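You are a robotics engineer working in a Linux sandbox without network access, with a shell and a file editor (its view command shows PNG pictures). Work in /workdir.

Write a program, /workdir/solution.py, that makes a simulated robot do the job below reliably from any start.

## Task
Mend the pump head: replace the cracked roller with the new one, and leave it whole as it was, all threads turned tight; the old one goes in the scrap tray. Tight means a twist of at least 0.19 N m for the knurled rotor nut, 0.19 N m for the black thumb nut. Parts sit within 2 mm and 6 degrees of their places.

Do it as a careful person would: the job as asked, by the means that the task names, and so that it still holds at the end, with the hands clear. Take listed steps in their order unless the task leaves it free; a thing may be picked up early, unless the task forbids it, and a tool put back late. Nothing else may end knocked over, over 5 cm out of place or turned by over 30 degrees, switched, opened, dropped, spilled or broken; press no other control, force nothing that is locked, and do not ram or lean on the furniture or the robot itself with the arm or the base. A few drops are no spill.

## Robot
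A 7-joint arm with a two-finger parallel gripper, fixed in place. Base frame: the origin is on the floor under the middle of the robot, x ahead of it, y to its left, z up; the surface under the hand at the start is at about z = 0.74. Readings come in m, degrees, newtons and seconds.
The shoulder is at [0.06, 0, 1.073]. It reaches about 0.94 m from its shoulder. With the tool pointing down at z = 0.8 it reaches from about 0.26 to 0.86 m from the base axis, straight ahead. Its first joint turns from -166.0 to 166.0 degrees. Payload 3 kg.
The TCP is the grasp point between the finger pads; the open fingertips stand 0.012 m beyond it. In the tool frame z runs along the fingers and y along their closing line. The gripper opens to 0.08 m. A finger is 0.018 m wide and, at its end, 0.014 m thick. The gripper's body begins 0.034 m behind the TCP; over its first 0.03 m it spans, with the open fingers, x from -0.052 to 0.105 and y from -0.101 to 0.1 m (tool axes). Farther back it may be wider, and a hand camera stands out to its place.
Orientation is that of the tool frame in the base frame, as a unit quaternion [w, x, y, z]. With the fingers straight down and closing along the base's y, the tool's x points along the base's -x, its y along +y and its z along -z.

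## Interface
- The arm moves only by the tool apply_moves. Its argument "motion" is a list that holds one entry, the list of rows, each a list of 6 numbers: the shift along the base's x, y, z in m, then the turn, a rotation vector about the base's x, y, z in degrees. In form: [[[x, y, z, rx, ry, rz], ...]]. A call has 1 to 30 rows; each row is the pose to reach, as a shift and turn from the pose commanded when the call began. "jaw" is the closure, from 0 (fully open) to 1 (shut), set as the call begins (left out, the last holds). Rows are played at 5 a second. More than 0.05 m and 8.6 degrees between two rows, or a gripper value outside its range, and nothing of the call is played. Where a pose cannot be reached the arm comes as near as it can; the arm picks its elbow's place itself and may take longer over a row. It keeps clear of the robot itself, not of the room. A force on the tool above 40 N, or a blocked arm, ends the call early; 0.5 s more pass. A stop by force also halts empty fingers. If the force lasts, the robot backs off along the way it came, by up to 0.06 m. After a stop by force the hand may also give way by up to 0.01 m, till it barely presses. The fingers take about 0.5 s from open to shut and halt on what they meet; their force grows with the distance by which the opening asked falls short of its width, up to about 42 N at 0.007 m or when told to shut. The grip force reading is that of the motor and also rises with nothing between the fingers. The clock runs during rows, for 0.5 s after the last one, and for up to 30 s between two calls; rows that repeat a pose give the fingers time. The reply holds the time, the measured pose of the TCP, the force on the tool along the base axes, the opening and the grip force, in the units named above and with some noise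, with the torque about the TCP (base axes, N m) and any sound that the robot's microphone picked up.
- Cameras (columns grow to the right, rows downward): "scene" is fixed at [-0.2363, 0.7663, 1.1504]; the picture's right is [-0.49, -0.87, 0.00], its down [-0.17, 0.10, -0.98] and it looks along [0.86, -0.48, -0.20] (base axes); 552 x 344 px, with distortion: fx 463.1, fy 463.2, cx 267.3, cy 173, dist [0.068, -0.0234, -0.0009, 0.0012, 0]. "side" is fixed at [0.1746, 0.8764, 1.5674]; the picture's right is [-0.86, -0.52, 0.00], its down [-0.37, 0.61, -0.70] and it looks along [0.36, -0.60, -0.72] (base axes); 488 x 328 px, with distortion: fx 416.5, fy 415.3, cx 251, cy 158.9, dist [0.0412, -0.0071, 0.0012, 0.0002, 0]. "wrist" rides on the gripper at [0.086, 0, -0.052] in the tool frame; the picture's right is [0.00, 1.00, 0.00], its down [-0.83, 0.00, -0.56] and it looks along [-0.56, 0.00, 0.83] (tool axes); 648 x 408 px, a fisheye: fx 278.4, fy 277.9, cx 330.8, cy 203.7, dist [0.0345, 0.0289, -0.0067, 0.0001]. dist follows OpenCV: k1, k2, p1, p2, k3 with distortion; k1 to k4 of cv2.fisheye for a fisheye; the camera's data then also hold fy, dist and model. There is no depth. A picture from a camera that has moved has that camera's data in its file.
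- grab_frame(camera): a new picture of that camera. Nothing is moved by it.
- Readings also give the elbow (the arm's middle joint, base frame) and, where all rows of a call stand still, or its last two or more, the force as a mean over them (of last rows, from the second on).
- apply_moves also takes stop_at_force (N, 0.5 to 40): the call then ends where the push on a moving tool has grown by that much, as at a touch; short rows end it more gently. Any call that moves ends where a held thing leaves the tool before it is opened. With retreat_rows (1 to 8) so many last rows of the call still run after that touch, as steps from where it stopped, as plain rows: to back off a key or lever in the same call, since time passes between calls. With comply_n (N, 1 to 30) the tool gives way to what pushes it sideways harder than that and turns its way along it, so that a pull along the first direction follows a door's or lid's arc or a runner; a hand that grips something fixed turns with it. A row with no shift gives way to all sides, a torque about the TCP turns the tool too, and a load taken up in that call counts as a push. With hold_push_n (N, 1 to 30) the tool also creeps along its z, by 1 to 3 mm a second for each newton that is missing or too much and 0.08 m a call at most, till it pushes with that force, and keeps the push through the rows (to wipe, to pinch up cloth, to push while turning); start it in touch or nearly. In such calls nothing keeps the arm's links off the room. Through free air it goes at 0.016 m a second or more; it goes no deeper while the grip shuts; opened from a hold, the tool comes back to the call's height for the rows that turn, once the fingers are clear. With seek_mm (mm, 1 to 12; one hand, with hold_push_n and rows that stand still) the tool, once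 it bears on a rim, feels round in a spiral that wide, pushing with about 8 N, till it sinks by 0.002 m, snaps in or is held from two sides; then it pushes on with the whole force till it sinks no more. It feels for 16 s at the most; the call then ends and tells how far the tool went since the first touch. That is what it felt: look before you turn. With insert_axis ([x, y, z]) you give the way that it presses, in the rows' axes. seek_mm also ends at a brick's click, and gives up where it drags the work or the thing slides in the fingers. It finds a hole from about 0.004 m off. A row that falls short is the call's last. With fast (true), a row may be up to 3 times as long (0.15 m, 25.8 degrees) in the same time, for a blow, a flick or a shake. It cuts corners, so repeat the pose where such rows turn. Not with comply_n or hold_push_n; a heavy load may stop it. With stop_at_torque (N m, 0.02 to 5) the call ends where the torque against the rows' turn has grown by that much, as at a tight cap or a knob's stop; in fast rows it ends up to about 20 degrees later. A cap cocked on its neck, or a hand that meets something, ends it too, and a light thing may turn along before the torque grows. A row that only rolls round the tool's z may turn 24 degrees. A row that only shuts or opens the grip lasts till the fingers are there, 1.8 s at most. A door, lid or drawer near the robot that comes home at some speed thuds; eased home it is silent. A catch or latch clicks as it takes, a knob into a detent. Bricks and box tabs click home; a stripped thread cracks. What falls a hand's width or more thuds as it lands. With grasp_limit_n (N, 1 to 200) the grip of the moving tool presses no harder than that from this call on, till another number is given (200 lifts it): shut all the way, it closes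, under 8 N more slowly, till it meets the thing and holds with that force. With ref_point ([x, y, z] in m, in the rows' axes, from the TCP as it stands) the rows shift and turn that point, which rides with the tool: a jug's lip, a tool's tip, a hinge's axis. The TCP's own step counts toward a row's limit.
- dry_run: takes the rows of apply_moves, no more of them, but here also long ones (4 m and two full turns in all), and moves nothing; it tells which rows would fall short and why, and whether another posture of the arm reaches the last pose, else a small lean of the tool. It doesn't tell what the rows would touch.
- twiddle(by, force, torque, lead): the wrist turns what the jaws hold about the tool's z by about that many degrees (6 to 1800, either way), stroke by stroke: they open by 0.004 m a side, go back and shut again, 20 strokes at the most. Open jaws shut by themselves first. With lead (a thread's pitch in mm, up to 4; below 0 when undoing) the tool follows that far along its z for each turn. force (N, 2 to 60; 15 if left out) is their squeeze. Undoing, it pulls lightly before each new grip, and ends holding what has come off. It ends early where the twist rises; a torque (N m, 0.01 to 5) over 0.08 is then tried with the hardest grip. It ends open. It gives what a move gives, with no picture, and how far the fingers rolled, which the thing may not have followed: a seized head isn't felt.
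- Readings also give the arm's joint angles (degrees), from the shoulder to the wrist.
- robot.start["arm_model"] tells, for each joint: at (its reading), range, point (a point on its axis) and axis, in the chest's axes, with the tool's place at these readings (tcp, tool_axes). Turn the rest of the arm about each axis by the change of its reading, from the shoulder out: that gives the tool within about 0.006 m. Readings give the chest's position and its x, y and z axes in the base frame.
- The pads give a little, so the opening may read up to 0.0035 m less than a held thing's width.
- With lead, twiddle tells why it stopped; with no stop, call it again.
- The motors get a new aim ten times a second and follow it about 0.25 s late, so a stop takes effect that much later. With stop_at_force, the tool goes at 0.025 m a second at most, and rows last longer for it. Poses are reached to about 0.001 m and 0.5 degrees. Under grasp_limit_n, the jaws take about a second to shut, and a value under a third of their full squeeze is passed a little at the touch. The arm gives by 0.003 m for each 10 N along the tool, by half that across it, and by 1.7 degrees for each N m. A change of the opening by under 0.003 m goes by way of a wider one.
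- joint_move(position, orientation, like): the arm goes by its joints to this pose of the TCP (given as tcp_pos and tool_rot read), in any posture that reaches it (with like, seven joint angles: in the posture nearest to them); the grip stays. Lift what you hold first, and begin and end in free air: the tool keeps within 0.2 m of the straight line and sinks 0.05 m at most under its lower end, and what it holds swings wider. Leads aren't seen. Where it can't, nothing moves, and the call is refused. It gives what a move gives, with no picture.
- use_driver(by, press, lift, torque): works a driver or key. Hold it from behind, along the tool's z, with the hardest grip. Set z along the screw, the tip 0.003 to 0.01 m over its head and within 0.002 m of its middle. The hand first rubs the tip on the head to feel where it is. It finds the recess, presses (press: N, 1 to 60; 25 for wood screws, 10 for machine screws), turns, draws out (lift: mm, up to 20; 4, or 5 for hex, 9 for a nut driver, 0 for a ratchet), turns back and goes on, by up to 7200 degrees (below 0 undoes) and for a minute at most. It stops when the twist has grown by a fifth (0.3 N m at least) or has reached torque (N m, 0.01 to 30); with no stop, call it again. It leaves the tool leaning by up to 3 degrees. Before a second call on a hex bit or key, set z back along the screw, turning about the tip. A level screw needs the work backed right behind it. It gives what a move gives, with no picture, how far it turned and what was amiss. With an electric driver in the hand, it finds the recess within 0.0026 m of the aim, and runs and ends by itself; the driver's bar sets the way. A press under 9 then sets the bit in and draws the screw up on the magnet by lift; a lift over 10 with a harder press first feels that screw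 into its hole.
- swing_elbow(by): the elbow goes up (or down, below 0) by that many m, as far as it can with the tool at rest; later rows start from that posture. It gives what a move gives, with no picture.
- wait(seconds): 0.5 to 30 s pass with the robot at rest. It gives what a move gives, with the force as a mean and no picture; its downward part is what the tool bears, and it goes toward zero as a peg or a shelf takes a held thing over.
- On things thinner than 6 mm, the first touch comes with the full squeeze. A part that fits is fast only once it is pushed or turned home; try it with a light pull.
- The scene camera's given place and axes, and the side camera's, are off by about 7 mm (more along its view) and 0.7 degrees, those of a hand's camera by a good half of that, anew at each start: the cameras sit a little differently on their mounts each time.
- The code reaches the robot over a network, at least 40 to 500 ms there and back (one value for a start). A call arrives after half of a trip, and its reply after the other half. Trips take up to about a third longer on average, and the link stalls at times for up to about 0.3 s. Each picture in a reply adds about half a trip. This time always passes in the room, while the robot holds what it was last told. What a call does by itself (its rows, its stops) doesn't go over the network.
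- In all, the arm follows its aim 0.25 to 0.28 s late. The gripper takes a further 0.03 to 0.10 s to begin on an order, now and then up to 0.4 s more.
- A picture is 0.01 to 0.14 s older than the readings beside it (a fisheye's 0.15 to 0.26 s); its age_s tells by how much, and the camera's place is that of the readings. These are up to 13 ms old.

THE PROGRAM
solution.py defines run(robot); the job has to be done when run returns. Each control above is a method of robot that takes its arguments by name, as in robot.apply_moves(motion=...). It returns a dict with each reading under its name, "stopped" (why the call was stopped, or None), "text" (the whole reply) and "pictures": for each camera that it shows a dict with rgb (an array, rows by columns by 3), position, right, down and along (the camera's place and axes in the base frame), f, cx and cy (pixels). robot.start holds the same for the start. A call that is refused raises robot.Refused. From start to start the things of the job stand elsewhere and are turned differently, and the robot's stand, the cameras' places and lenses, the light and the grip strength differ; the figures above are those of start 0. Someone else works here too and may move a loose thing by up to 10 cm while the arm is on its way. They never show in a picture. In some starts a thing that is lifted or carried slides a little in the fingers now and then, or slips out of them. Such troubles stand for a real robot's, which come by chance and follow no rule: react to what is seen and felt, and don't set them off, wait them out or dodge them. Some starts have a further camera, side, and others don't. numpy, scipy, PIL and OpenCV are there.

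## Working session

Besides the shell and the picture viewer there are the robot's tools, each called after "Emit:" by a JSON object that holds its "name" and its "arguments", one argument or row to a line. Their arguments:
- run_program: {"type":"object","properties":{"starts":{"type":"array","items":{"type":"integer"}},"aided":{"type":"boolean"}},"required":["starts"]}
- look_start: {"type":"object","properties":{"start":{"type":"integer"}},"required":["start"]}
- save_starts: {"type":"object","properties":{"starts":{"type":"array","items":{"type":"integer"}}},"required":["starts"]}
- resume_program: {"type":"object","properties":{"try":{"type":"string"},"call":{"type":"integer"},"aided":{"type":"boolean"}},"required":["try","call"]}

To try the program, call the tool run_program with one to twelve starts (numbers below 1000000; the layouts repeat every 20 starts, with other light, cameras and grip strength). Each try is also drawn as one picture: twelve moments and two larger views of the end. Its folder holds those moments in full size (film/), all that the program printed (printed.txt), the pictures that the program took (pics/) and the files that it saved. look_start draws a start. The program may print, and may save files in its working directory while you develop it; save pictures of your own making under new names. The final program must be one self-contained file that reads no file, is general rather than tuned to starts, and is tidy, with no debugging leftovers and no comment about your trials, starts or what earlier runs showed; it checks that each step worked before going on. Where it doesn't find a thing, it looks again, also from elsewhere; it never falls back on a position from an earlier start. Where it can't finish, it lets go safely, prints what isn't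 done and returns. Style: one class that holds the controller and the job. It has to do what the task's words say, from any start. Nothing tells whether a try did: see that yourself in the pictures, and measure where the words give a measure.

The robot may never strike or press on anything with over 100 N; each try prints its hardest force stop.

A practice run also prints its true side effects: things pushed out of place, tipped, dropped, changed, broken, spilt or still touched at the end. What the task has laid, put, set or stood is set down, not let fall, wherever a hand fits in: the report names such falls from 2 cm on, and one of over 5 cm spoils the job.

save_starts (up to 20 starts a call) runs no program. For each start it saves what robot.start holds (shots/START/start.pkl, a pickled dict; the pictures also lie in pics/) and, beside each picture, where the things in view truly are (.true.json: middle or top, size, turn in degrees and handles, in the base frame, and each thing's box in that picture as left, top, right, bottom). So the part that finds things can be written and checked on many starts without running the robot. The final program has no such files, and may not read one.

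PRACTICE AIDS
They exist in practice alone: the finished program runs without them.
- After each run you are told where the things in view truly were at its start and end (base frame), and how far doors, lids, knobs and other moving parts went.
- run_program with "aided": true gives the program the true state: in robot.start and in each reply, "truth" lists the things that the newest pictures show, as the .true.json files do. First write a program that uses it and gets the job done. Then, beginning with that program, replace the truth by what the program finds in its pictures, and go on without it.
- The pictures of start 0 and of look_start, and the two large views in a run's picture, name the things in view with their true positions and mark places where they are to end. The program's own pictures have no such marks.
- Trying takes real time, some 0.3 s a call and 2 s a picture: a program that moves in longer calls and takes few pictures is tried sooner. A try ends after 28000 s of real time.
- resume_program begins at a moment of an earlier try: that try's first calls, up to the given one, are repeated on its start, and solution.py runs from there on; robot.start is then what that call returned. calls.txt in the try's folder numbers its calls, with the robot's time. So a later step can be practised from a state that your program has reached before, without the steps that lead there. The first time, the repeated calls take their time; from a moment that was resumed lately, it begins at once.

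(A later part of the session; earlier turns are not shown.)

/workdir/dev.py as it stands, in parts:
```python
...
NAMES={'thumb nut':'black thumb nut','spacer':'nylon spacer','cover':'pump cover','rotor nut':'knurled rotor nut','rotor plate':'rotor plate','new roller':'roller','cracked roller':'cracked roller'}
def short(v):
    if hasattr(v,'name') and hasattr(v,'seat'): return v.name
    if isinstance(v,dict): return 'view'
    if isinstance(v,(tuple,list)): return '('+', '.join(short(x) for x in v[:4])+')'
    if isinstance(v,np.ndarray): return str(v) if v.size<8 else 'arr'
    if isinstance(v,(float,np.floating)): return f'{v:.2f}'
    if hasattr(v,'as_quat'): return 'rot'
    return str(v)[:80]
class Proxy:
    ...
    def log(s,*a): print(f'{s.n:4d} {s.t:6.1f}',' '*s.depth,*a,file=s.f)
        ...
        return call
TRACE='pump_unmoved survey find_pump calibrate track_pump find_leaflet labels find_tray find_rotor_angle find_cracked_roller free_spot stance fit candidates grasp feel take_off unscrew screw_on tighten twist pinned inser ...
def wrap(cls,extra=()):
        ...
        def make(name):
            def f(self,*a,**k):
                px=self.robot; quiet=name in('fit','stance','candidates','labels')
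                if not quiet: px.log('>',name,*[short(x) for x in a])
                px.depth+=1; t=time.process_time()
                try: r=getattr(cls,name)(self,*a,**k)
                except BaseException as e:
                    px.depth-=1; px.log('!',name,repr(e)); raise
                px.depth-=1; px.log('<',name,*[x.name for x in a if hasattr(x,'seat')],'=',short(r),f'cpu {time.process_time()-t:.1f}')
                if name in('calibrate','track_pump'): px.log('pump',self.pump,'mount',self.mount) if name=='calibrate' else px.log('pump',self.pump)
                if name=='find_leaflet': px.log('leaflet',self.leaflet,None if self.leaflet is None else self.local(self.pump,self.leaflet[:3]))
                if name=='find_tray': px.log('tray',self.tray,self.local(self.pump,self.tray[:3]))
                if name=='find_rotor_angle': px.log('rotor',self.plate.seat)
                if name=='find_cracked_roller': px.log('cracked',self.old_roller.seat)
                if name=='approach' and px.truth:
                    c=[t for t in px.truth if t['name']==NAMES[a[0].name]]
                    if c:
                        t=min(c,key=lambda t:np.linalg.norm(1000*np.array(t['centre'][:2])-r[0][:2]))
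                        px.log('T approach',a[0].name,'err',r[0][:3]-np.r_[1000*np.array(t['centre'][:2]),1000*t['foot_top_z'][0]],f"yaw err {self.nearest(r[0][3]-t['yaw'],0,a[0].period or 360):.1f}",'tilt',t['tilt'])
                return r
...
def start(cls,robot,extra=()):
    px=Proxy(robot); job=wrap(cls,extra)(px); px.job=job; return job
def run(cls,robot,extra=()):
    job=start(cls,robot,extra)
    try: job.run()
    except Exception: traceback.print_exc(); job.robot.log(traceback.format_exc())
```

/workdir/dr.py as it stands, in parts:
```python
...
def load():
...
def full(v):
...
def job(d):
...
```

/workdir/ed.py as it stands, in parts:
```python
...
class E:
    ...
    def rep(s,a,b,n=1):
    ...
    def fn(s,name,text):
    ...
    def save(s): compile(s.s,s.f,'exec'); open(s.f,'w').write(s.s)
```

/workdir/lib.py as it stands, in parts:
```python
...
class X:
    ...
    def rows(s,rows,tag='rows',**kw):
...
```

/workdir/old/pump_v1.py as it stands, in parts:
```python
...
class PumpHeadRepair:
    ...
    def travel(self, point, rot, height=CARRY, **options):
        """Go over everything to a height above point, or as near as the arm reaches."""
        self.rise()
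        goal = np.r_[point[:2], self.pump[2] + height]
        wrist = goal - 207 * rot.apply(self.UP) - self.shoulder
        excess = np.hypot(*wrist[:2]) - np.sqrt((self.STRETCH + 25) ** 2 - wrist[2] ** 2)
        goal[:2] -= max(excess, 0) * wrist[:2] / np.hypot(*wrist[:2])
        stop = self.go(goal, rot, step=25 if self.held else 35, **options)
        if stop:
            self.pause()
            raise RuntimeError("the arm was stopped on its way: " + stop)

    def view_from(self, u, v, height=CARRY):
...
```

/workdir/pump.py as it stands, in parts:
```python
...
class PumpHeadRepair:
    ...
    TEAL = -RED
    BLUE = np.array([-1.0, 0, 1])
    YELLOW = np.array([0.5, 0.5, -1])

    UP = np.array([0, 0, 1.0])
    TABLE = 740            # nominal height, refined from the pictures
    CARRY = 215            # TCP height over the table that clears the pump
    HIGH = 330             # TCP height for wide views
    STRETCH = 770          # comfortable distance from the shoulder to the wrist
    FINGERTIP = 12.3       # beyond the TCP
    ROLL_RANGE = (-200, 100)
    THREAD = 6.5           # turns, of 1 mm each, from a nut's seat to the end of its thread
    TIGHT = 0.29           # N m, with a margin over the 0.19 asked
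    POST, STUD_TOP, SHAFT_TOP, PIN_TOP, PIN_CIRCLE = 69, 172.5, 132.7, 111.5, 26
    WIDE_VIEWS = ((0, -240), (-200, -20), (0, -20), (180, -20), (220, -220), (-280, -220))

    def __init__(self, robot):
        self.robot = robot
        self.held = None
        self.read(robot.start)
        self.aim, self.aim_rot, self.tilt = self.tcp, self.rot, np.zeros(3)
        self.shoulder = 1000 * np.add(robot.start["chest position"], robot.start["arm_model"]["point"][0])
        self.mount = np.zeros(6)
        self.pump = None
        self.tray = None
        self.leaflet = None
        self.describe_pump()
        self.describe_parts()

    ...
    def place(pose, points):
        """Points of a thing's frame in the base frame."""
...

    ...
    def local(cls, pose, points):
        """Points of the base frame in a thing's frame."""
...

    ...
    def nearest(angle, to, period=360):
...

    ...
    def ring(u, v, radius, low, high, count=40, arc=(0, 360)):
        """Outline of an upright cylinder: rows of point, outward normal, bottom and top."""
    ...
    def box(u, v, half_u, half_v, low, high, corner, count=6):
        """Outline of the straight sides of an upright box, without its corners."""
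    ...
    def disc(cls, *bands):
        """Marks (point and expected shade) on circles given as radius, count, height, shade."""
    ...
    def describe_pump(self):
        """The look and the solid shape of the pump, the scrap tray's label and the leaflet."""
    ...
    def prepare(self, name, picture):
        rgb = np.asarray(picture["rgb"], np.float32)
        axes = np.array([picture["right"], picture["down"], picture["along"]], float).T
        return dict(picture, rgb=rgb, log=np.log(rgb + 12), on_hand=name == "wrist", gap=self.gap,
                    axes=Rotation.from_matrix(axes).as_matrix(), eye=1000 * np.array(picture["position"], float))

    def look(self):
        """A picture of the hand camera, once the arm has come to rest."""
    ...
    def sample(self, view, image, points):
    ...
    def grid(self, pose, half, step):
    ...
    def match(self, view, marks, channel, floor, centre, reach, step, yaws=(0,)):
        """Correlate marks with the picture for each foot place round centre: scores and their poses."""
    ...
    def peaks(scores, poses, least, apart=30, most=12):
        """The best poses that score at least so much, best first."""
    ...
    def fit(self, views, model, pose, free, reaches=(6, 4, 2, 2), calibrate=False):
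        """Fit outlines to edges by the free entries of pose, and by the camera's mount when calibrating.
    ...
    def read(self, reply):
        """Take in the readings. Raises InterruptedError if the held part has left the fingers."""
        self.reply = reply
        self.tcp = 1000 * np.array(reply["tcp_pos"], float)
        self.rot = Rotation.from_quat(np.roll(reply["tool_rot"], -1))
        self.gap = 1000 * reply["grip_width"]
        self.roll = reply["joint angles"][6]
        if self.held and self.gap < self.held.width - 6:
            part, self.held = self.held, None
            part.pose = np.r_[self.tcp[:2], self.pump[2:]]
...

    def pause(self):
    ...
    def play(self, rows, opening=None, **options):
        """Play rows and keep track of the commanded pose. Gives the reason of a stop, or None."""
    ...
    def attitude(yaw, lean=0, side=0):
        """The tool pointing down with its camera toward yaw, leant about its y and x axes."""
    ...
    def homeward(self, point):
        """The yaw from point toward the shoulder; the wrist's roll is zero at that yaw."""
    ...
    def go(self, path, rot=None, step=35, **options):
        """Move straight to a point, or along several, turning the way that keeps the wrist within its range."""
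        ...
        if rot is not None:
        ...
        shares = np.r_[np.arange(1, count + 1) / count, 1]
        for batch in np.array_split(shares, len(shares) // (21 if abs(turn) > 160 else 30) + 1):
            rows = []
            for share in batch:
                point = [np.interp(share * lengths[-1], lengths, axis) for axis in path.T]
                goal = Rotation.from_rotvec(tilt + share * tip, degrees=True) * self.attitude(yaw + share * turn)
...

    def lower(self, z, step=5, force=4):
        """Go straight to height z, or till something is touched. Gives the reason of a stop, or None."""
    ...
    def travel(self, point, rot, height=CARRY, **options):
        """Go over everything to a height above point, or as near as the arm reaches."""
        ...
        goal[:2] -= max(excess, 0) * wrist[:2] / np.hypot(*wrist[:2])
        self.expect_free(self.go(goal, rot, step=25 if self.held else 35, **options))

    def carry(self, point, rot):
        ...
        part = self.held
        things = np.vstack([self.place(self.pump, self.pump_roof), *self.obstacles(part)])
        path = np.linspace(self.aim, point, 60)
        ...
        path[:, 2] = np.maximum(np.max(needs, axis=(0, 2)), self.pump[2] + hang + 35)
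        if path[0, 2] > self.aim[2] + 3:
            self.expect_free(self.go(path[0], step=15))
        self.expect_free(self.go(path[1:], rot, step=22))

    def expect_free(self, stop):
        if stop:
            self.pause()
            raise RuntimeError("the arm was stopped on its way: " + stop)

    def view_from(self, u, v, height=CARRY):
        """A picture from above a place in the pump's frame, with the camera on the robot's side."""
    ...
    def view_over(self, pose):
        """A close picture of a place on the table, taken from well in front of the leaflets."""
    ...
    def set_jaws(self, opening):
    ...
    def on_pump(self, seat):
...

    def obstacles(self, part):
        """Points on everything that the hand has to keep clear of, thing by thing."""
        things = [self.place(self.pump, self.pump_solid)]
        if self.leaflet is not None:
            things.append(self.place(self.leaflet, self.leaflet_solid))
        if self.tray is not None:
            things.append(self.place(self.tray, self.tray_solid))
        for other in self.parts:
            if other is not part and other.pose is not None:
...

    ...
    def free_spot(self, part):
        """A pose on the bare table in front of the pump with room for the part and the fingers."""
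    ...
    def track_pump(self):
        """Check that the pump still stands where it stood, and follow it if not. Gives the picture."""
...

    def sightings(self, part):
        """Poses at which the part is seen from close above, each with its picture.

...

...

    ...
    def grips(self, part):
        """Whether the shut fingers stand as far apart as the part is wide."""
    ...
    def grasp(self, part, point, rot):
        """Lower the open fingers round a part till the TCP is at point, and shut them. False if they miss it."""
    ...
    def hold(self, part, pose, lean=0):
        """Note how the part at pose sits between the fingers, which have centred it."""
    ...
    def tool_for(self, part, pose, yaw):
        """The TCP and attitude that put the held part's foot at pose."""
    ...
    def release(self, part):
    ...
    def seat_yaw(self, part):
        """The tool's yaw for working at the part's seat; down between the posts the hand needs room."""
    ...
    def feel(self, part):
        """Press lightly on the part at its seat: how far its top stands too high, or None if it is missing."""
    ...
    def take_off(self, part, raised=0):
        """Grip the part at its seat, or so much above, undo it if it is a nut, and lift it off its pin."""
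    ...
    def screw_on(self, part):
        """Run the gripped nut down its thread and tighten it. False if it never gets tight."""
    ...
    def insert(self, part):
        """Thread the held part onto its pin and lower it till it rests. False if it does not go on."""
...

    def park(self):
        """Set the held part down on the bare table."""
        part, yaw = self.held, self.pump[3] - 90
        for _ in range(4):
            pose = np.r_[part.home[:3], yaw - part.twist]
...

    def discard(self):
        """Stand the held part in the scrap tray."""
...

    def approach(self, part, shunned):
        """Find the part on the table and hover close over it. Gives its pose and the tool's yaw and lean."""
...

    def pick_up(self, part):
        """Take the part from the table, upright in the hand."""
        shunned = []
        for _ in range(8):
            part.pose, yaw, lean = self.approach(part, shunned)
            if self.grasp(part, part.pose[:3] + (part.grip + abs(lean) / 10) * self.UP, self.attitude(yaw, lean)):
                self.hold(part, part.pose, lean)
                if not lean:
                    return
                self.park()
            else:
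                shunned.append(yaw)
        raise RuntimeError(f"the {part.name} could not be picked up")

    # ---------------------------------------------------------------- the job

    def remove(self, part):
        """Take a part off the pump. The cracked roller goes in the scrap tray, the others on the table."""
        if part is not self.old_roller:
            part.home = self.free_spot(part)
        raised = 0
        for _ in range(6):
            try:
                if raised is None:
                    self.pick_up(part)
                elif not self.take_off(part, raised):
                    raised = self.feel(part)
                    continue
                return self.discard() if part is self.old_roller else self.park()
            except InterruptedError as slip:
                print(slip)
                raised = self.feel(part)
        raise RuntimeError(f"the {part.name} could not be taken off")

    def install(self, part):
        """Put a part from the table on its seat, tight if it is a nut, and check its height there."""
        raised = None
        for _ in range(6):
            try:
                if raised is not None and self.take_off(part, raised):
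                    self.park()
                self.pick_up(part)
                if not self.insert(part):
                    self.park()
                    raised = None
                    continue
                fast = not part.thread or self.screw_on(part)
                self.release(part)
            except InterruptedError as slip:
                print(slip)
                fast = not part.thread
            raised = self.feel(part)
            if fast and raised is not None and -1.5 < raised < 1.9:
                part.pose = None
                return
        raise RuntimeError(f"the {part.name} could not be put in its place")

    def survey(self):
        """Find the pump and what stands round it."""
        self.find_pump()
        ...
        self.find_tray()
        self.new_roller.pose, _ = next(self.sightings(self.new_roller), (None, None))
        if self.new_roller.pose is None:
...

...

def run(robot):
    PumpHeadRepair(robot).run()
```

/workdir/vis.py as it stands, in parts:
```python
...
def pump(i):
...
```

View /workdir/tmp/m.png

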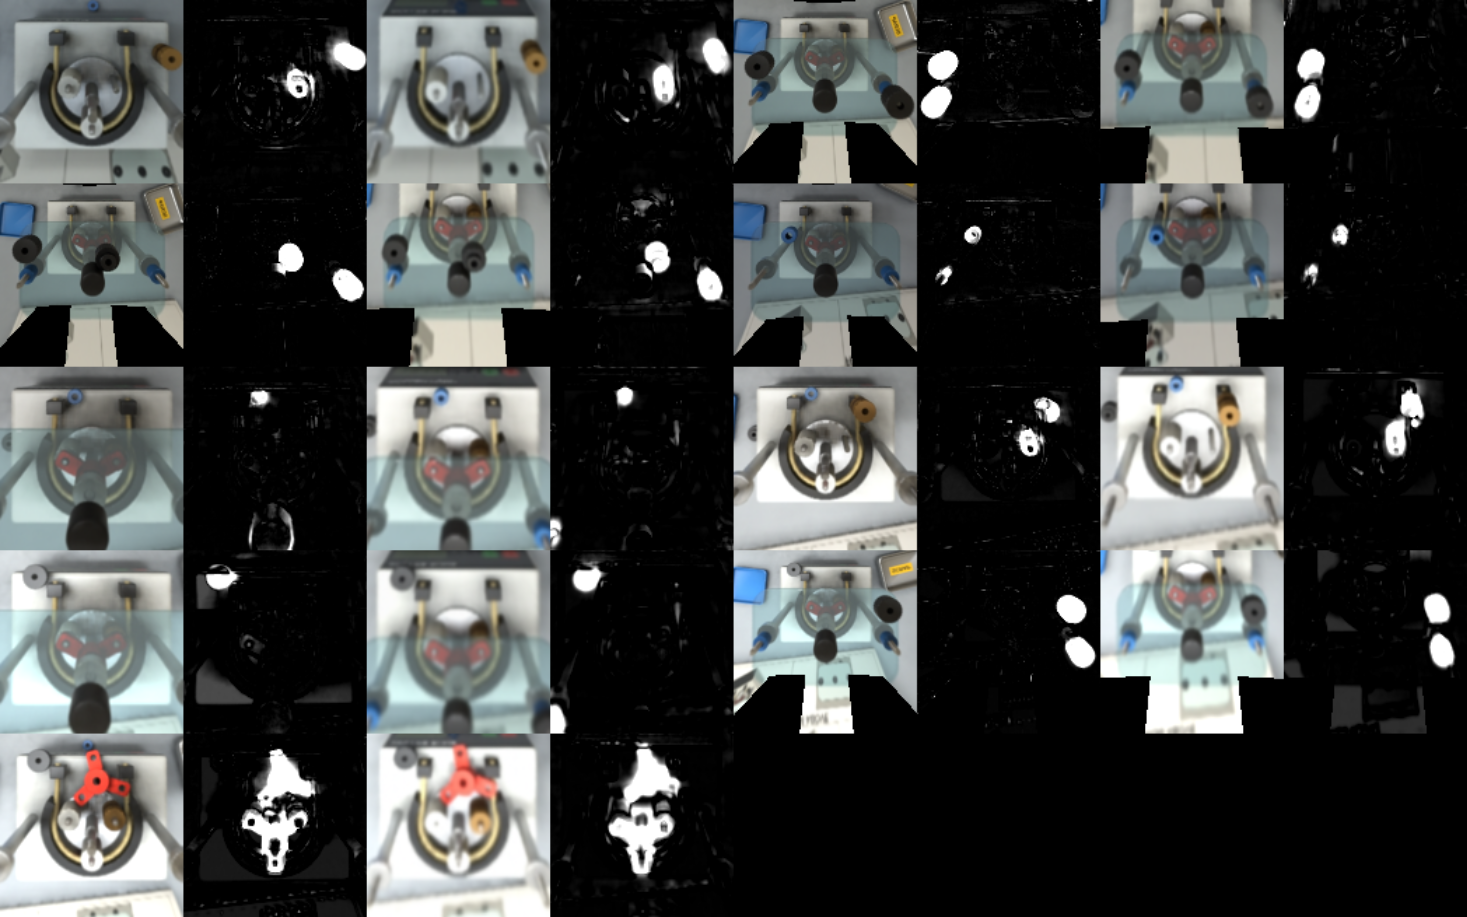

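```bash
cd /workdir && python3 - <<'PY'
from ed import E
e=E()
e.fn("describe_parts",'''
    def describe_parts(self):
        """Each part: its measures, its seat in the pump's frame and how it shows in a picture.

        The part stands for its own upright posture. The postures of a fallen part also give the height of
        its middle before each of the quarter turns that stand it up.
        """
        def part(name, seat, spot, fallen=(), base=np.zeros((0, 6)), **shape):
            usual = dict(period=None, thread=False, floor=0.15, room=(42, 30), radius=14, wrist_floor=0)
            new = SimpleNamespace(name=name, seat=np.array([*seat, 0.0]), spot=spot, pose=None, home=None, yaw=None,
                                  **{**usual, **shape})
            new.solid = np.vstack([self.ring(0, 0, new.width / 2, 0, new.top, 12), base])[:, [0, 1, 5]]
            new.postures = [new, *fallen]
            return new

        def bore(radius, height):
            return self.ring(0, 0, radius, height, height, 20), self.DARK

        def turned(rows, yaw):
            pose = [0, 0, 0, yaw]
            return np.c_[self.place(pose, rows[:, :3])[:, :2], self.place(pose, rows[:, 2:5])[:, :2], rows[:, 4:]]

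        def lying(radius, length, channel):
            spread, both = np.linspace(-1, 1, 7), (-1, 1)
            marks = [(0.3 * length * a, 0.55 * radius * b, 1.85 * radius, 1) for a in spread[::3] for b in spread[::3]]
            marks += [(0.4 * length * a, (radius + 5) * s, radius, 0) for a in spread[::3] for s in both]
            marks += [((length / 2 + 6) * s, 0.7 * radius * b, radius, 0) for b in spread[::3] for s in both]
            sides = [(0.4 * length * a, radius * s, 0, s, 0.73 * radius, 1.27 * radius) for a in spread for s in both]
            ends = [(length / 2 * s, radius * np.sin(a), s, 0, radius * (1 - np.cos(a)), radius * (1 + np.cos(a)))
                    for a in 0.7 * spread for s in both]
            return SimpleNamespace(marks=np.array(marks), outline=[(np.array(sides + ends), channel)],
                                   period=180, middles=(radius,))

        def nut(marks, hole, channel):
            upright, inverted = ([(self.ring(0, 0, 12.8, low, low + 8), channel), bore(hole, 13)] for low in (5, 0))
            fallen = [SimpleNamespace(marks=marks, outline=inverted, period=None, middles=(4, 12.8)),
                      lying(12.8, 9, channel)]
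            return dict(width=25.6, top=13, thread=True, marks=marks, outline=upright, fallen=fallen)

        def roller(channel):
            return dict(width=22, top=26, grip=28, entry=self.PIN_TOP, fallen=[lying(10.9, 26, channel)],
                        outline=[(self.ring(0, 0, 10.9, 0, 26), channel), bore(3.2, 26)])

        self.thumb_nuts = [part(
            "thumb nut", (self.POST * s, 0, 161), (35 * s, -245), grip=16, entry=self.STUD_TOP, channel=self.DARK,
            floor=0.1, **nut(self.disc((1, 2, 13, 2.5), (6, 8, 13, 1), (10, 12, 13, 1), (19, 16, 9, 0)), 3.2, self.DARK)
        ) for s in (-1, 1)]
        self.spacers = [part(
            "spacer", (self.POST * s, 0, 153), (140 + 35 * s, -245), width=16, top=8, grip=15, entry=self.STUD_TOP,
            channel=self.BLUE, marks=self.disc((5.8, 12, 8, 1), (14, 16, 4, 0)),
            outline=[(self.ring(0, 0, 8, 0, 8), self.BLUE), bore(3.2, 8)], fallen=[lying(8, 8, self.BLUE)]
        ) for s in (-1, 1)]
        self.new_roller = part(
            "new roller", (0, 0, 78), (110, -175), channel=self.LIGHT + self.YELLOW, floor=0.05, **roller(None),
            marks=self.disc((0, 1, 26, -0.5), (1.5, 4, 26, -0.5), (6, 8, 26, 1), (8.5, 10, 26, 1), (14, 14, 26, 0)))
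        self.old_roller = part(
            "cracked roller", (0, 0, 78), (110, -175), channel=self.YELLOW, **roller(self.YELLOW),
            marks=self.disc((7.5, 12, 26, 1), (21, 16, 13, 0)))
        self.rotor_nut = part(
            "rotor nut", (0, 0, 121.5), (-45, -175), grip=18, entry=self.SHAFT_TOP, wrist_floor=142.5,
            channel=self.LIGHT + 2 * self.YELLOW, floor=0.05,
            **nut(self.disc((0, 1, 13, -0.5), (2.2, 6, 13, -0.5), (7, 10, 13, 1), (10, 12, 13, 1), (16, 14, 13, 0)),
                  4.2, None))

        arm = self.box(25, 0, 9, 7, 0, 5, 3)
        arm = arm[arm[:, 2] >= 0]
        self.plate = part(
            "rotor plate", (0, 0, 104.5), (40, -175), width=26, top=17, grip=20, entry=self.SHAFT_TOP, period=120,
            room=(50, 48), radius=34, channel=self.RED, base=self.ring(0, 0, 34, 0, 5, 12),
            marks=self.disc((9, 6, 17, 1), (19, 3, 5, 1), (31, 3, 5, 1), (31, 3, 5, 1), (42, 12, 3, 0)),
            outline=[(np.vstack([turned(arm, yaw) for yaw in (0, 120, 240)]), self.RED),
                     (self.ring(0, 0, 4.4, 17, 17, 24), self.TEAL)])

        inside, outside = self.box(0, 0, 76, 48, 0, 3, 14, 5), self.box(0, 0, 91, 63, 0, 3, 28, 5)
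        self.cover = part(
            "cover", (0, 0, 148), (-185, -215), width=23.4, top=22, grip=19.5, entry=self.STUD_TOP, period=180,
            room=(100, 70), radius=95, channel=self.TEAL, floor=0.02, base=self.box(0, 0, 83, 55, 0, 5, 5, 14),
            marks=np.array([(u, v, 3, shade) for rows, shade in ((inside, 1), (outside, 0)) for u, v in rows[:, :2]]),
            outline=[(self.box(0, 0, 83, 55, 0, 5, 22, 12), 2 * self.TEAL + self.DARK / 2),
                     (self.ring(0, 0, 11.7, 8.3, 21.5, 60), self.DARK)])
        self.parts = [*self.thumb_nuts, *self.spacers, self.cover, self.rotor_nut, self.plate,
                      self.old_roller, self.new_roller]
''')
e.fn("candidates",'''
    def candidates(self, view, part, postures, centre, reach):
        """Poses on the table round centre at which the picture looks like the part, best first."""
        maps = [self.match(view, posture.marks, part.channel, part.floor, [*centre[:2], self.pump[2]], reach,
                           3 if part.period else 1.5,
                           self.pump[3] + np.arange(0, posture.period or 1, 5 if part.period else 15))
                for posture in postures]
        found = self.peaks(*map(np.vstack, zip(*maps)), 0.66)
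        taken = [other.pose for other in self.parts if other is not part and other.pose is not None]
        return [pose for pose in found
                if (abs(self.local(self.pump, pose[:3])[:2]) > (91, 76)).any()
                and np.hypot(*(pose - self.pump)[:2]) < 480
                and np.hypot(*(pose[:2] - self.shoulder[:2])) < self.STRETCH + 110
                and (self.leaflet is None or (abs(self.local(self.leaflet, pose[:3])[:2] - (0, 300)) > (215, 305)).any())
                and all(np.hypot(*(pose - other)[:2]) > 15 for other in taken)]

    def recognise(self, views, postures, pose):
        """The posture whose outline fits the pictures best, its pose and the quality of the fit."""
        free = (0, 1, 2) if len(views) > 1 else (0, 1)
        fits = [(posture, *self.fit(views, posture.outline, pose, (*free, 3) if posture.period else free,
                                    (6, 4, 2, 2) if len(views) > 1 else (4, 3, 2))) for posture in postures]
        return max(fits, key=lambda found: found[2])
''')
e.save()
PY
cat > tmp/e1.py <<'PY'
import sys; sys.path.insert(0,'/workdir')
import dr,cv2,numpy as np
D=dr.load()
for i,d in sorted(enumerate(D),key=lambda a:a[1]['part']):
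    if d['truth'] is None: continue
    j,p=dr.job(d); c=1000*np.array(d['truth']['centre']); q=j.local(j.pump,c)
    if q[2]<0 or q[2]>30 or p.period: continue
    out=[]
    for k in (1,-1):
        v=dr.full(d['views'][k]); sc=[]; ps=[]
        for P in p.postures:
            s,poses=j.match(v,P.marks,p.channel,p.floor,[*c[:2],j.pump[2]],8,1.5,np.arange(0,P.period or 1,15)); sc.append(s.max()); ps.append(poses[np.unravel_index(s.argmax(),s.shape)])
        pose=ps[int(np.argmax(sc))]
        qs=[j.recognise([v],[P],pose) for P in p.postures]
        out.append('| s '+' '.join(f'{x:.2f}' for x in sc)+' q '+' '.join(f'{x[2]:.2f}' for x in qs)+f' {max(qs,key=lambda x:x[2])[1][:2]-c[:2]}')
    print(i,d['part'],d['truth']['tilt'],round(q[2]),*out)
PY
python3 tmp/e1.py
```

```text
14 cracked roller 0 13 | s 0.88 0.87 q 0.75 0.43 [-0.2  0.2] | s 0.88 0.88 q 0.92 0.43 [0.2 0.1]
26 cracked roller 0 13 | s 0.88 0.84 q 0.80 0.46 [0.  0.4] | s 0.86 0.87 q 0.98 0.43 [-0.   0.5]
48 cracked roller 90 11 | s 0.00 0.00 q 0.00 0.00 [-7.5 -7.5] | s 0.89 0.87 q 0.32 0.21 [-3.4 -2.8]
7 new roller 90 12 | s 0.38 0.94 q 0.37 1.00 [0.4 1.4] | s 0.38 0.92 q 0.35 1.00 [0.4 1. ]
15 new roller 90 11 | s 0.35 0.93 q 0.42 0.96 [ 0.6 -0.2] | s 0.33 0.85 q 0.40 0.75 [0.8 0.3]
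27 new roller 180 13 | s 0.91 0.83 q 1.00 0.39 [-0.1 -0.1] | s 0.96 0.83 q 0.92 0.36 [-0.  -0.2]
41 new roller 90 12 | s 0.39 0.90 q 0.30 0.75 [0.1 0.5] | s 0.39 0.91 q 0.42 0.75 [2.  1.4]
49 new roller 90 11 | s 0.39 0.86 q 0.43 0.57 [-4.7  5.8] | s 0.37 0.96 q 0.35 1.00 [0.2 1.6]
12 rotor nut 90 13 | s 0.00 0.00 0.00 q 0.00 0.00 0.00 [-7.5 -7.5] | s 0.47 0.47 0.83 q 0.40 0.38 0.07 [-3.9 -2.3]
24 rotor nut 180 6 | s 0.80 0.80 0.49 q 0.73 0.65 0.61 [-0.2 -0.6] | s 0.96 0.96 0.74 q 0.83 0.83 0.54 [-0.1 -0.1]
39 rotor nut 0 7 | s 0.00 0.00 0.00 q 0.00 0.00 0.00 [-7.5 -7.5] | s 0.94 0.94 0.75 q 0.77 0.67 0.54 [0.6 1. ]
46 rotor nut 180 11 | s 0.96 0.96 0.81 q 1.00 0.95 0.61 [-0.7  1.9] | s 0.97 0.97 0.76 q 0.98 0.80 0.61 [1.6 1.3]
2 spacer 0 5 | s 0.82 0.82 q 1.00 0.64 [0.4 1. ] | s 0.87 0.86 q 0.82 0.64 [-0.4  0.6]
3 spacer 180 5 | s 0.84 0.84 q 0.93 0.71 [1.  0.1] | s 0.87 0.87 q 0.78 0.68 [0.4 0.4]
10 spacer 180 4 | s 0.88 0.87 q 1.00 0.71 [0.2 0.2] | s 0.87 0.84 q 0.95 0.61 [0.7 0.9]
11 spacer 0 4 | s 0.88 0.86 q 0.90 0.96 [-0.9 -0.4] | s 0.86 0.81 q 0.88 0.64 [0.6 0.6]
18 spacer 0 5 | s 0.81 0.80 q 1.00 0.68 [0.5 0.1] | s 0.84 0.81 q 0.82 0.64 [ 0.8 -0. ]
19 spacer 90 12 | s 0.80 0.90 q 0.38 0.89 [ 3.6 -0.2] | s 0.84 0.92 q 0.42 0.82 [1.3 0.7]
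23 spacer 0 4 | s 0.89 0.87 q 1.00 0.71 [ 0.1 -0.3] | s 0.87 0.84 q 0.82 0.57 [0.2 0.1]
31 spacer 0 4 | s 0.90 0.89 q 1.00 0.64 [ 0.5 -1.9] | s 0.82 0.79 q 0.83 0.64 [-0.1 -0.2]
37 spacer 0 5 | s 0.74 0.77 q 1.00 0.79 [1.  0.5] | s 0.76 0.82 q 0.98 0.68 [0.8 0.4]
38 spacer 180 9 | s 0.87 0.87 q 0.80 0.96 [2.2 0.6] | s 0.81 0.71 q 0.70 0.71 [1.7 0.9]
44 spacer 90 7 | s 0.75 0.88 q 0.17 0.75 [1.3 0.6] | s 0.75 0.91 q 0.18 1.00 [0.2 0.5]
45 spacer 0 4 | s 0.89 0.89 q 1.00 0.89 [ 0.5 -0. ] | s 0.89 0.86 q 0.88 0.64 [0.3 0.3]
0 thumb nut 0 7 | s 0.93 0.93 0.75 q 0.93 0.87 0.68 [0.4 0.1] | s 0.94 0.94 0.75 q 1.00 0.77 0.46 [0.4 0.6]
1 thumb nut 0 7 | s 0.93 0.93 0.76 q 0.97 0.83 0.61 [ 0.2 -0.2] | s 0.94 0.94 0.74 q 1.00 0.82 0.39 [ 0.4 -0.4]
8 thumb nut 0 6 | s 0.92 0.92 0.73 q 0.97 0.82 0.64 [ 0.1 -1. ] | s 0.92 0.92 0.71 q 0.95 0.73 0.50 [ 0.2 -0.4]
9 thumb nut 0 6 | s 0.00 0.00 0.00 q 0.00 0.00 0.00 [-7.5 -7.5] | s 0.92 0.92 0.70 q 0.98 0.78 0.50 [0.7 0.1]
20 thumb nut 180 6 | s 0.82 0.82 0.76 q 0.78 0.93 0.68 [-0.8  0.9] | s 0.87 0.87 0.76 q 0.82 0.85 0.61 [-0.7  0.5]
21 thumb nut 180 6 | s 0.91 0.91 0.80 q 1.00 1.00 0.54 [-0.8 -0.1] | s 0.94 0.94 0.79 q 0.82 1.00 0.43 [ 0.3 -0. ]
28 thumb nut 180 6 | s 0.89 0.89 0.75 q 0.70 0.85 0.79 [-0.7  0.8] | s 0.79 0.79 0.61 q 0.82 0.93 0.54 [ 0.  -0.5]
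29 thumb nut 0 6 | s 0.89 0.89 0.71 q 0.87 0.82 0.61 [-0.4 -0.7] | s 0.85 0.85 0.59 q 1.00 0.77 0.43 [-0.1 -0.5]
42 thumb nut 180 6 | s 0.91 0.91 0.78 q 1.00 1.00 0.54 [0.5 0.4] | s 0.95 0.95 0.80 q 0.77 1.00 0.50 [0.7 0.6]
43 thumb nut 0 6 | s 0.93 0.93 0.74 q 0.92 0.85 0.68 [ 0.5 -0.2] | s 0.93 0.93 0.74 q 0.93 0.75 0.36 [ 0.5 -0.1]
```

```bash
cd /workdir && python3 - <<'PY'
from ed import E
e=E()
e.rep("""        self.leaflet = None
        self.describe_pump()""","""        self.leaflet = None
        self.before = None
        self.describe_pump()""")
e.rep("""    ROLL_RANGE = (-200, 100)
""","""    ROLL_RANGE = (-200, 100)
    LEANS = (50, -35)      # the farthest that the hand can lean, either way, with its fingertips on the table
""")
e.rep("""    WIDE_VIEWS =""","""    OPEN_TABLE = (260, -200)
    WIDE_VIEWS =""")
e.rep("""on_hand=name == "wrist", gap=self.gap,
""","""on_hand=name == "wrist", gap=self.gap, pump=self.pump,
""")
e.rep("if self.held and self.gap < self.held.width - 6:","if self.held and self.gap < 4:")
e.rep("""        for batch in np.array_split(shares, len(shares) // (21 if abs(turn) > 160 else 30) + 1):
            rows = []
            for share in batch:
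""","""        size = 20 if abs(turn) > 160 else 29
        for first in range(0, count, size):
            rows = []
            for share in shares[first:first + size + 1]:
""")
e.rep("""        if path[0, 2] > self.aim[2] + 3:
            self.expect_free(self.go(path[0], step=15))
        self.expect_free(self.go(path[1:], rot, step=22))

    def expect_free(self, stop):
        if stop:
            self.pause()
            raise RuntimeError("the arm was stopped on its way: " + stop)
""","""        if path[0, 2] > self.aim[2] + 3 and self.go(path[0], step=15) or self.go(path[1:], rot, step=22):
            self.track_pump()
            self.travel(point, rot)
""")
e.rep("""        self.expect_free(self.go(goal, rot, step=25 if self.held else 35, **options))
""","""        stop = self.go(goal, rot, step=25 if self.held else 35, **options)
        if stop:
            self.pause()
            raise RuntimeError(f"the arm met something on its way ({stop})")
""")
e.fn("obstacles",'''
    def obstacles(self, part):
        """Points on everything that the hand has to keep clear of, thing by thing."""
        things = [(self.pump, self.pump_solid), (self.leaflet, self.leaflet_solid), (self.tray, self.tray_solid)]
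        things += [(self.on_pump(other.seat) if other.pose is None else other.pose, other.solid)
                   for other in self.parts if other is not part]
        return [self.place(pose, solid) for pose, solid in things if pose is not None]
''')
e.fn("stance",'''
    def awkwardness(self, part, point, opening):
        """A function of yaw and lean that tells how cramped and strained the hand is when it comes down on point."""
        half = opening / 2
        # Boxes of the hand in the tool's frame: x from, x to, |y| from, |y| to, z up to.
        hand = np.array([(-9, 9, half, half + 14, 12), (-9, 9, half, half + 32, -12), (-30, 30, -1, 102, -34),
                         (-52, 0, -1, 20, -34), (67, 105, -1, 17, -34), (0, 67, -1, 10, -72), (-50, 50, -1, 50, -100)])
        things = [thing[np.hypot(*(thing - point).T[:2]) < 220] - point for thing in self.obstacles(part)]
        things = [np.vstack([thing - drop * self.UP for drop in (0, 30, 60, 100)]) for thing in things if len(thing)]

        def room(points):
            x, y, z = points.T[..., None]
            return np.max([hand[:, 0] - x, x - hand[:, 1], hand[:, 2] - abs(y), abs(y) - hand[:, 3],
                           z - hand[:, 4]], axis=0).min()

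        def cost(yaw, lean):
            rot = self.attitude(yaw, lean)
            crowding = sum(max(12 - room(rot.inv().apply(thing)), 0) for thing in things)
            stretch = np.linalg.norm(point - 207 * rot.apply(self.UP) - self.shoulder)
            roll = self.nearest(self.homeward(point) - yaw, np.mean(self.ROLL_RANGE))
            return (10 * crowding + 3 * max(stretch - self.STRETCH, 0) + max(self.FOLD - stretch, 0)
                    + 0.1 * abs(self.nearest(yaw - self.pump[3] + 90, 0))
                    + 1000 * (not self.ROLL_RANGE[0] < roll < self.ROLL_RANGE[1]))

        return cost

    def stance(self, part, point, yaws, leans=(0,), shunned=(), opening=None):
        """The yaw and lean with which the hand comes down on point with the most room and least effort."""
        awkward = self.awkwardness(part, point, opening or part.width + 10)

        def cost(choice):
            yaw, lean = choice
            return (awkward(yaw, lean) + (40 + abs(lean)) * (lean != 0)
                    + sum(60 for bad in shunned if abs(self.nearest(yaw - bad, 0, 180)) < 25))

        return min(((yaw, lean) for yaw in yaws for lean in leans), key=cost)
''')
e.rep("""    STRETCH = 770          # comfortable distance from the shoulder to the wrist
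""","""    FOLD, STRETCH = 400, 770   # comfortable distances from the shoulder to the wrist
""")
e.fn("recognise",'''
    def recognise(self, views, postures, pose):
        """The posture whose outline fits the pictures best, its pose and the quality of the fit."""
        free, reaches = ((0, 1, 2), (6, 4, 2, 2)) if len(views) > 1 else ((0, 1), (4, 3, 2))
        fits = [(posture, *self.fit(views, posture.outline, pose + [0, 0, 0, turn],
                                    (*free, 3) if posture.period else free, reaches))
                for posture in postures for turn in range(0, 180 if posture.lying else 1, 30)]
        return max(fits, key=lambda found: found[2])
''')
e.rep("period=180, middles=(radius,))","period=180, lying=True, middles=(radius,))")
e.rep("period=None, middles=(4, 12.8))","period=None, lying=False, middles=(4, 12.8))")
e.rep("usual = dict(period=None, thread=False,","usual = dict(period=None, lying=False, thread=False,")
e.fn("sightings",'''
    def sightings(self, part, postures):
        """Poses at which the part is seen from close above, each with its picture.

        The place where it was last known comes first, then whatever wide views of the table suggest.
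        """
        def guesses():
            if part.pose is not None:
                yield part.pose, 40
                yield part.pose, 150
            for u, v in self.WIDE_VIEWS:
                for pose in self.candidates(self.view_from(u, v, self.HIGH), part, postures, self.pump, 480)[:2]:
                    yield pose, 40

        for guess, reach in guesses():
            view = self.view_over(guess)
            for pose in self.candidates(view, part, postures, guess, reach)[:3]:
                posture, pose, quality = self.recognise([view], postures, pose)
                if quality > (0.65 if posture.lying else 0.5):
                    yield pose, view

    def photograph(self):
        """Two pictures of the pump, always from the same places."""
        return [self.track_pump(), self.view_from(95, 0, 240)]

    def find_on_pump(self, part):
        """The middle of a part that has fallen on the pump: where both pictures differ from those before. Or None."""
        def change(pair, points):
            old, new = (self.sample(view, cv2.GaussianBlur(view["log"], (0, 0), 0.8), self.place(view["pump"], points))
                        for view in pair)
            new -= np.nanmedian(new - old, axis=(0, 1))
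            excess = np.maximum(new - ndimage.maximum_filter(old, (3, 3, 1)), ndimage.minimum_filter(old, (3, 3, 1)) - new)
            return np.clip(np.nan_to_num(excess.max(2)) / 0.2 - 0.3, 0, 1)

        pairs = list(zip(self.before, self.photograph()))
        points = np.array([self.grid([0, 0, height, 0], 66, 1.5) for height in range(77, 172, 3)])
        scores = np.array([np.prod([change(pair, layer) for pair in pairs], axis=0) for layer in points])
        scores = ndimage.gaussian_filter(scores, (1, part.width / 4, part.width / 4))
        emptied = np.linalg.norm(points[..., :2] - part.seat[:2], axis=-1) < part.width / 2 + 4
        tops = (scores == ndimage.maximum_filter(scores, 5)) & (scores > 0.4) & ~emptied
        return self.place(self.pump, points[tops][scores[tops].argmax()]) if tops.any() else None
''')
e.rep("self.new_roller.pose, _ = next(self.sightings(self.new_roller), (None, None))","self.new_roller.pose, _ = next(self.sightings(self.new_roller, [self.new_roller]), (None, None))")
e.rep('''    def park(self):
        """Set the held part down on the bare table."""
        part, yaw = self.held, self.pump[3] - 90
''','''    def park(self, yaw=None):
        """Set the held part down on the bare table."""
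        part, yaw = self.held, self.pump[3] - 90 if yaw is None else yaw
''')
e.fn("approach",'''
    def fetch(self, part, middle, shunned):
        """Grip a fallen part round its middle, however it lies, and set it down on the open table."""
        point, opening = middle + 5 * self.UP, np.hypot(part.width, part.top) + 6
        yaw, lean = self.stance(part, point, self.pump[3] + np.arange(0, 360, 15), (0, -15, 15, -30, 30, 45),
                                shunned, opening)
        shunned.append(yaw)
        part.spot = self.OPEN_TABLE
        part.home = self.free_spot(part)
        self.travel(point, self.attitude(yaw, lean), opening=opening)
        if self.lower(point[2], step=3, force=3):
            self.go(self.aim + self.UP)
        self.set_jaws(0)
        if self.gap > 5 and not self.lower(self.tcp[2] + 15, step=3, force=8):
            self.hold(part, np.r_[self.tcp - 20 * self.UP, 0], lean)
            # A lying part ends with its axis across the arm, where the hand leans most easily.
            self.park(self.homeward(part.home) + 90 * self.grips(part))
        else:
            self.set_jaws(opening)

    def stand_up(self, part, posture, shunned):
        """Turn a fallen part by quarter turns: gripped leaning one way, it is set down leaning the other way."""
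        foot = part.pose[:3]
        awkward = self.awkwardness(part, foot + 16.5 * self.UP, part.width + 10)
        cost, yaw = min((sum(awkward(yaw, lean) for lean in self.LEANS), yaw)
                        for yaw in part.pose[3] + np.arange(0, 360, posture.period or 15))
        if cost > 90 and (part.spot != self.OPEN_TABLE or np.hypot(*(part.pose - part.home)[:2]) > 30):
            return self.fetch(part, foot + 9 * self.UP, shunned + [part.pose[3] + 45, part.pose[3] - 45])
        gripping = self.attitude(yaw, self.LEANS[0])
        self.travel(foot, gripping, opening=part.width + 10)
        for middle in posture.middles:
            if not self.grasp(part, self.place([*foot, yaw], [-min(middle, 8), 0, 16.5]), gripping):
                return
            pose = np.r_[foot + middle * self.UP, 0]
            self.hold(part, pose, self.LEANS[1])
            point, rot = self.tool_for(part, pose, yaw)
            self.go(self.aim + 14 * self.UP, step=7)
            self.go(np.r_[point[:2], self.aim[2]], rot)
            self.lower(foot[2] + 12, step=1.5, force=3)
            self.release(part)
            part.pose = np.r_[foot, yaw]

    def approach(self, part, shunned):
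        """Find the part on the table and hover close over it. Gives its posture and the tool's yaw and lean."""
        for rough, view in self.sightings(part, part.postures):
            if part.period:
                rough[3] = self.nearest(rough[3], part.pose[3], part.period)
                yaws = rough[3] + self.seat_yaw(part) - self.on_pump(part.seat)[3] + np.arange(0, 360, part.period)
            else:
                yaws = self.pump[3] + np.arange(0, 360, 15)
            yaw, lean = self.stance(part, rough[:3] + part.grip * self.UP, yaws, (0, -8, -15, 10, 20, 30), shunned)
            if lean or part.home is None:
                part.home = self.free_spot(part)
            self.travel(rough, self.attitude(yaw, lean), opening=part.width + 10)
            self.go(rough[:3] + (part.grip + 55) * self.UP, step=4.5, stop_at_force=4)
            posture, pose, quality = self.recognise([view, self.look()], part.postures, rough)
            if quality > 0.5 and -3 < pose[2] - self.pump[2] < 8:
                part.pose = pose
                return posture, yaw + (pose[3] - rough[3] if part.period else 0), lean
        raise RuntimeError(f"the {part.name} was not found")
''')
e.fn("pick_up",'''
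    def pick_up(self, part):
        """Take the part from the table, upright in the hand."""
        shunned = []
        for _ in range(12):
            posture, yaw, lean = self.approach(part, shunned)
            if posture is not part:
                self.stand_up(part, posture, shunned)
            elif self.grasp(part, part.pose[:3] + (part.grip + abs(lean) / 10) * self.UP, self.attitude(yaw, lean)):
                self.hold(part, part.pose, lean)
                if not lean:
                    return
                self.park()
            else:
                shunned.append(yaw)
        raise RuntimeError(f"the {part.name} could not be picked up")

    def retrieve(self, part):
        """Pick up a part that has fallen, on the pump or on the table."""
        shunned = []
        for _ in range(5):
            middle = self.find_on_pump(part)
            if middle is None:
                return self.pick_up(part)
            self.fetch(part, middle, shunned)
        self.pick_up(part)
''')
e.fn("remove",'''
    def remove(self, part):
        """Take a part off the pump. The cracked roller goes in the scrap tray, the others on the table."""
        if part is not self.old_roller:
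            part.home = self.free_spot(part)
        self.before, raised = self.photograph(), 0
        for _ in range(8):
            try:
                if raised is None:
                    self.retrieve(part)
                if self.held or self.take_off(part, raised):
                    return self.discard() if part is self.old_roller else self.park()
            except InterruptedError as slip:
                print(slip)
            raised = self.feel(part)
        raise RuntimeError(f"the {part.name} could not be taken off")
''')
e.fn("install",'''
    def install(self, part):
        """Put a part from the table on its seat, tight if it is a nut, and check its height there."""
        self.before, raised, missing = self.photograph(), None, False
        for _ in range(8):
            try:
                if raised is not None and self.take_off(part, raised):
                    self.park()
                self.retrieve(part) if missing else self.pick_up(part)
                if not self.insert(part):
                    self.park()
                    raised, missing = None, False
                    continue
                fast = not part.thread or self.screw_on(part)
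                self.release(part)
            except InterruptedError as slip:
                print(slip)
                fast = not part.thread
            raised = self.feel(part)
            missing = raised is None
            if fast and not missing and -1.5 < raised < 1.9:
                part.pose = None
                return
        raise RuntimeError(f"the {part.name} could not be put in its place")
''')
e.save()
PY
grep -n "shares" pump.py
cat > tmp/e3.py <<'PY'
import sys; sys.path.insert(0,'/workdir')
import dr,cv2,numpy as np,time
D=dr.load()
for i,d in enumerate(D):
    if d['truth'] is None: continue
    j,p=dr.job(d); c=1000*np.array(d['truth']['centre']); q=j.local(j.pump,c)
    if p.name in('thumb nut','spacer'):
        k=[x for x in D[:i] if x['run']==d['run'] and x['part']==d['part']]
        p=[x for x in j.parts if x.name==p.name][len(k)]
    if 'roller' in p.name: p.seat[:2]=22.5,-13
    f=lambda v:dict(dr.full(v),pump=j.pump)
    j.before=[f(v) for v in d['before']]; j.photograph=lambda:[f(v) for v in d['views'][:2]]
    t=time.time(); r=j.find_on_pump(p)
    if r is not None or q[2]>60: print(i,d['part'],q,None if r is None else j.local(j.pump,r)-q,round(time.time()-t,1))
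PY
python3 tmp/e3.py
```

```text
410:        shares = np.r_[np.arange(1, count + 1) / count, 1]
414:            for share in shares[first:first + size + 1]:
0 thumb nut [ -30.9 -127.7    6.5] [-68.1 181.7 103.5] 0.6
1 thumb nut [  46.3 -160.7    6.5] [ 52.7 207.2 115.5] 0.5
4 rotor nut [ 215.   429.9 -726.5] [-215.  -395.4  803.5] 0.6
6 cracked roller [ 79.7 -38.3  85.5] [-0.2  2.3 -8.5] 0.6
8 thumb nut [  41.9 -124.7    6.4] [-140.9  171.2  112.6] 0.6
9 thumb nut [ 148.4 -305.5    6.4] [-49.4 349.  118.6] 0.6
12 rotor nut [  92.8 -344.8   13.4] [-91.3 377.8  63.6] 0.6
16 thumb nut [-68.5 -30.3 159.5] [-3.5  4.8 -4.5] 0.6
17 thumb nut [ 16.2 -18.7 159.5] [  6.3  68.2 -82.5] 0.6
20 thumb nut [-139.6 -161.3    6.5] [ 40.6 207.8 115.5] 0.6
21 thumb nut [  69.  -181.5    6.5] [ 30.  228.  115.5] 0.5
22 spacer [-37.4 -43.7 157.5] [-0.1  0.2  0.5] 0.6
24 rotor nut [  99.2 -247.1    6.5] [-99.2 281.6  70.5] 0.5
28 thumb nut [-120.     8.9    6.4] [ 21.   34.6 121.6] 0.5
29 thumb nut [  46.9 -144.9    6.4] [ 52.1 195.9 112.6] 0.5
30 spacer [-18.1 -65.8  76.4] [ 0.1 -0.2  0.6] 0.5
32 rotor nut [ -37.7 -201.6   32.4] [ 36.2 239.1  44.6] 0.5
34 cracked roller [ 39.  -53.5 103.4] [  4.5   4.  -14.4] 0.6
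35 thumb nut [-59.3 -70.   78.8] [-39.7 115.   46.2] 0.6
36 thumb nut [ 64.5 -37.  159.8] [ 3.   2.5 -1.8] 0.5
39 rotor nut [ -74.6 -308.2    6.8] [ 73.1 347.2  70.2] 0.5
40 rotor plate [  2.3 -43.9  89.8] [  6.7  -2.6 -12.8] 0.5
42 thumb nut [  -9.5 -198.6    6.5] [-89.5 245.1 115.5] 0.7
43 thumb nut [  50.3 -127.6    6.5] [ 48.7 175.6 112.5] 0.5
46 rotor nut [-131.9 -210.5   11.5] [131.9 245.   65.5] 0.5
```

```bash
cd /workdir && python3 - <<'PY'
from ed import E
e=E()
e.rep("""        emptied = np.linalg.norm(points[..., :2] - part.seat[:2], axis=-1) < part.width / 2 + 4
""","""        seat = part.seat[:3] + part.top / 2 * self.UP
        ray = self.local(self.pump, np.mean([new["eye"] for _, new in pairs], axis=0)) - seat
        emptied = np.linalg.norm(np.cross(points - seat, ray), axis=-1) < (part.width / 2 + 2) * np.linalg.norm(ray)
""")
e.save()
s=open('dev.py').read()
s=s.replace("TRACE='pump_unmoved survey ","TRACE='pump_unmoved fetch stand_up retrieve find_on_pump recognise survey ")
s=s.replace("quiet=name in('fit','stance','candidates','labels')","quiet=name in('fit','stance','candidates','labels','recognise')\n                if name=='fit': return cls.fit(self,*a,**k)")
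s=s.replace("    if isinstance(v,dict): return 'view'","    if hasattr(v,'middles'): return 'lying' if v.lying else 'inverted'\n    if isinstance(v,dict): return 'view'")
a=s.index("                if name=='approach' and px.truth:"); b=s.index("                return r\n            return f")
s=s[:a]+'''                if name in('approach','find_on_pump') and px.truth and r is not None:
                    c=[t for t in px.truth if t['name']==NAMES[a[0].name]]; at=a[0].pose if name=='approach' else r
                    if c:
                        t=min(c,key=lambda t:np.linalg.norm(1000*np.array(t['centre'])-at[:3]))
                        px.log('T',name,a[0].name,short(r[0]) if name=='approach' else '',self.local(self.pump,at[:3]),'err',at[:3]-np.r_[1000*np.array(t['centre'][:2]),1000*(t['foot_top_z'][0] if name=='approach' else t['centre'][2])],'tilt',t['tilt'])
'''+s[b:]
s=s[:s.index("def run(cls,robot")]+'''def faulty(cls,rng,chance):
    """Lets parts fall on purpose, at a random place of a carry."""
    class Faulty(cls):
        armed=None; done=()
        def carry(self,point,rot):
            key=(id(self.held),self.held.home is not None and np.linalg.norm(self.local(self.pump,point)[:2])<100)
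            if key not in self.done and not self.held.lean:
                self.done+=(key,)
                if rng.random()<chance.get(self.held.name,0): self.armed=rng.uniform(0.03,1.05)
            return cls.carry(self,point,rot)
        def go(self,path,rot=None,**k):
            if self.armed is None or np.ndim(path)<2: return cls.go(self,path,rot,**k)
            n=max(int(self.armed*len(path)),1); self.armed=None
            cls.go(self,path[:n],rot,**k)
            part,self.held=self.held,None
            self.play([[0,0,0,*rng.normal(0,3,2).clip(-5,5),0]])
            self.robot.log('X DROP',part.name,self.local(self.pump,self.tcp))
            self.play([[0]*6]*6,part.width+14); self.held=part; self.set_jaws(0)
    return Faulty
def run(cls,robot,extra=(),chance=None,seed=0):
    if chance: cls=faulty(cls,np.random.default_rng([seed,int(robot.start['pictures']['wrist']['f']*1000)]),chance)
    job=start(cls,robot,extra)
    try: job.run()
    except Exception: traceback.print_exc(); job.robot.log(traceback.format_exc())
'''
open('dev.py','w').write(s)
PY
cat > mkdev.sh <<'EOF'
#!/bin/bash
# solution.py = the program + the logging wrapper; $1: extra arguments of dev.run
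cd /workdir
python3 - "$1" <<'PY'
import sys
s=open('pump.py').read()
i=s.index('def run(robot):')
open('solution.py','w').write(s[:i]+'def run(robot):\n    import sys; sys.path.insert(0,"/workdir"); import dev\n    dev.run(PumpHeadRepair,robot,%s)\n'%sys.argv[1])
PY
EOF
cat > rec.sh <<'EOF'
#!/bin/bash
# the story of each fall
for r in "$@"; do echo "== $r"; awk '/X DROP|left the tool/{on=1} on&&/X DROP|left the tool| T (approach|find_on_pump)|< (feel|fetch|stand_up|find_on_pump|grasp)|  ! (remove|install)|< (remove|install)/{print} /< (remove|install)/{on=0}' $r/log.txt | sed -E 's/ cpu [0-9.]+//; s/^ *([0-9]+) +[0-9.]+ +/\1 /; s/ +/ /g' | grep -vE '< (grasp .* True|find_on_pump .* \[)' | cut -c1-130; done
EOF
chmod +x rec.sh; python3 tmp/e3.py
./mkdev.sh "chance={'thumb nut':0.6,'spacer':0.4,'rotor nut':0.6,'rotor plate':0.5,'new roller':1,'cracked roller':1}"
```

```text
6 cracked roller [ 79.7 -38.3  85.5] [-0.2  2.3 -8.5] 0.6
16 thumb nut [-68.5 -30.3 159.5] [-3.5  4.8 -4.5] 0.5
17 thumb nut [ 16.2 -18.7 159.5] [  6.3  68.2 -82.5] 0.5
22 spacer [-37.4 -43.7 157.5] [-0.1  0.2  0.5] 0.7
30 spacer [-18.1 -65.8  76.4] [ 0.1 -0.2  0.6] 0.7
34 cracked roller [ 39.  -53.5 103.4] [  4.5   4.  -14.4] 0.6
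35 thumb nut [-59.3 -70.   78.8] [ 0.8  4.  -1.8] 0.5
36 thumb nut [ 64.5 -37.  159.8] [ 3.   2.5 -1.8] 0.5
40 rotor plate [  2.3 -43.9  89.8] [  6.7  -2.6 -12.8] 0.5
```

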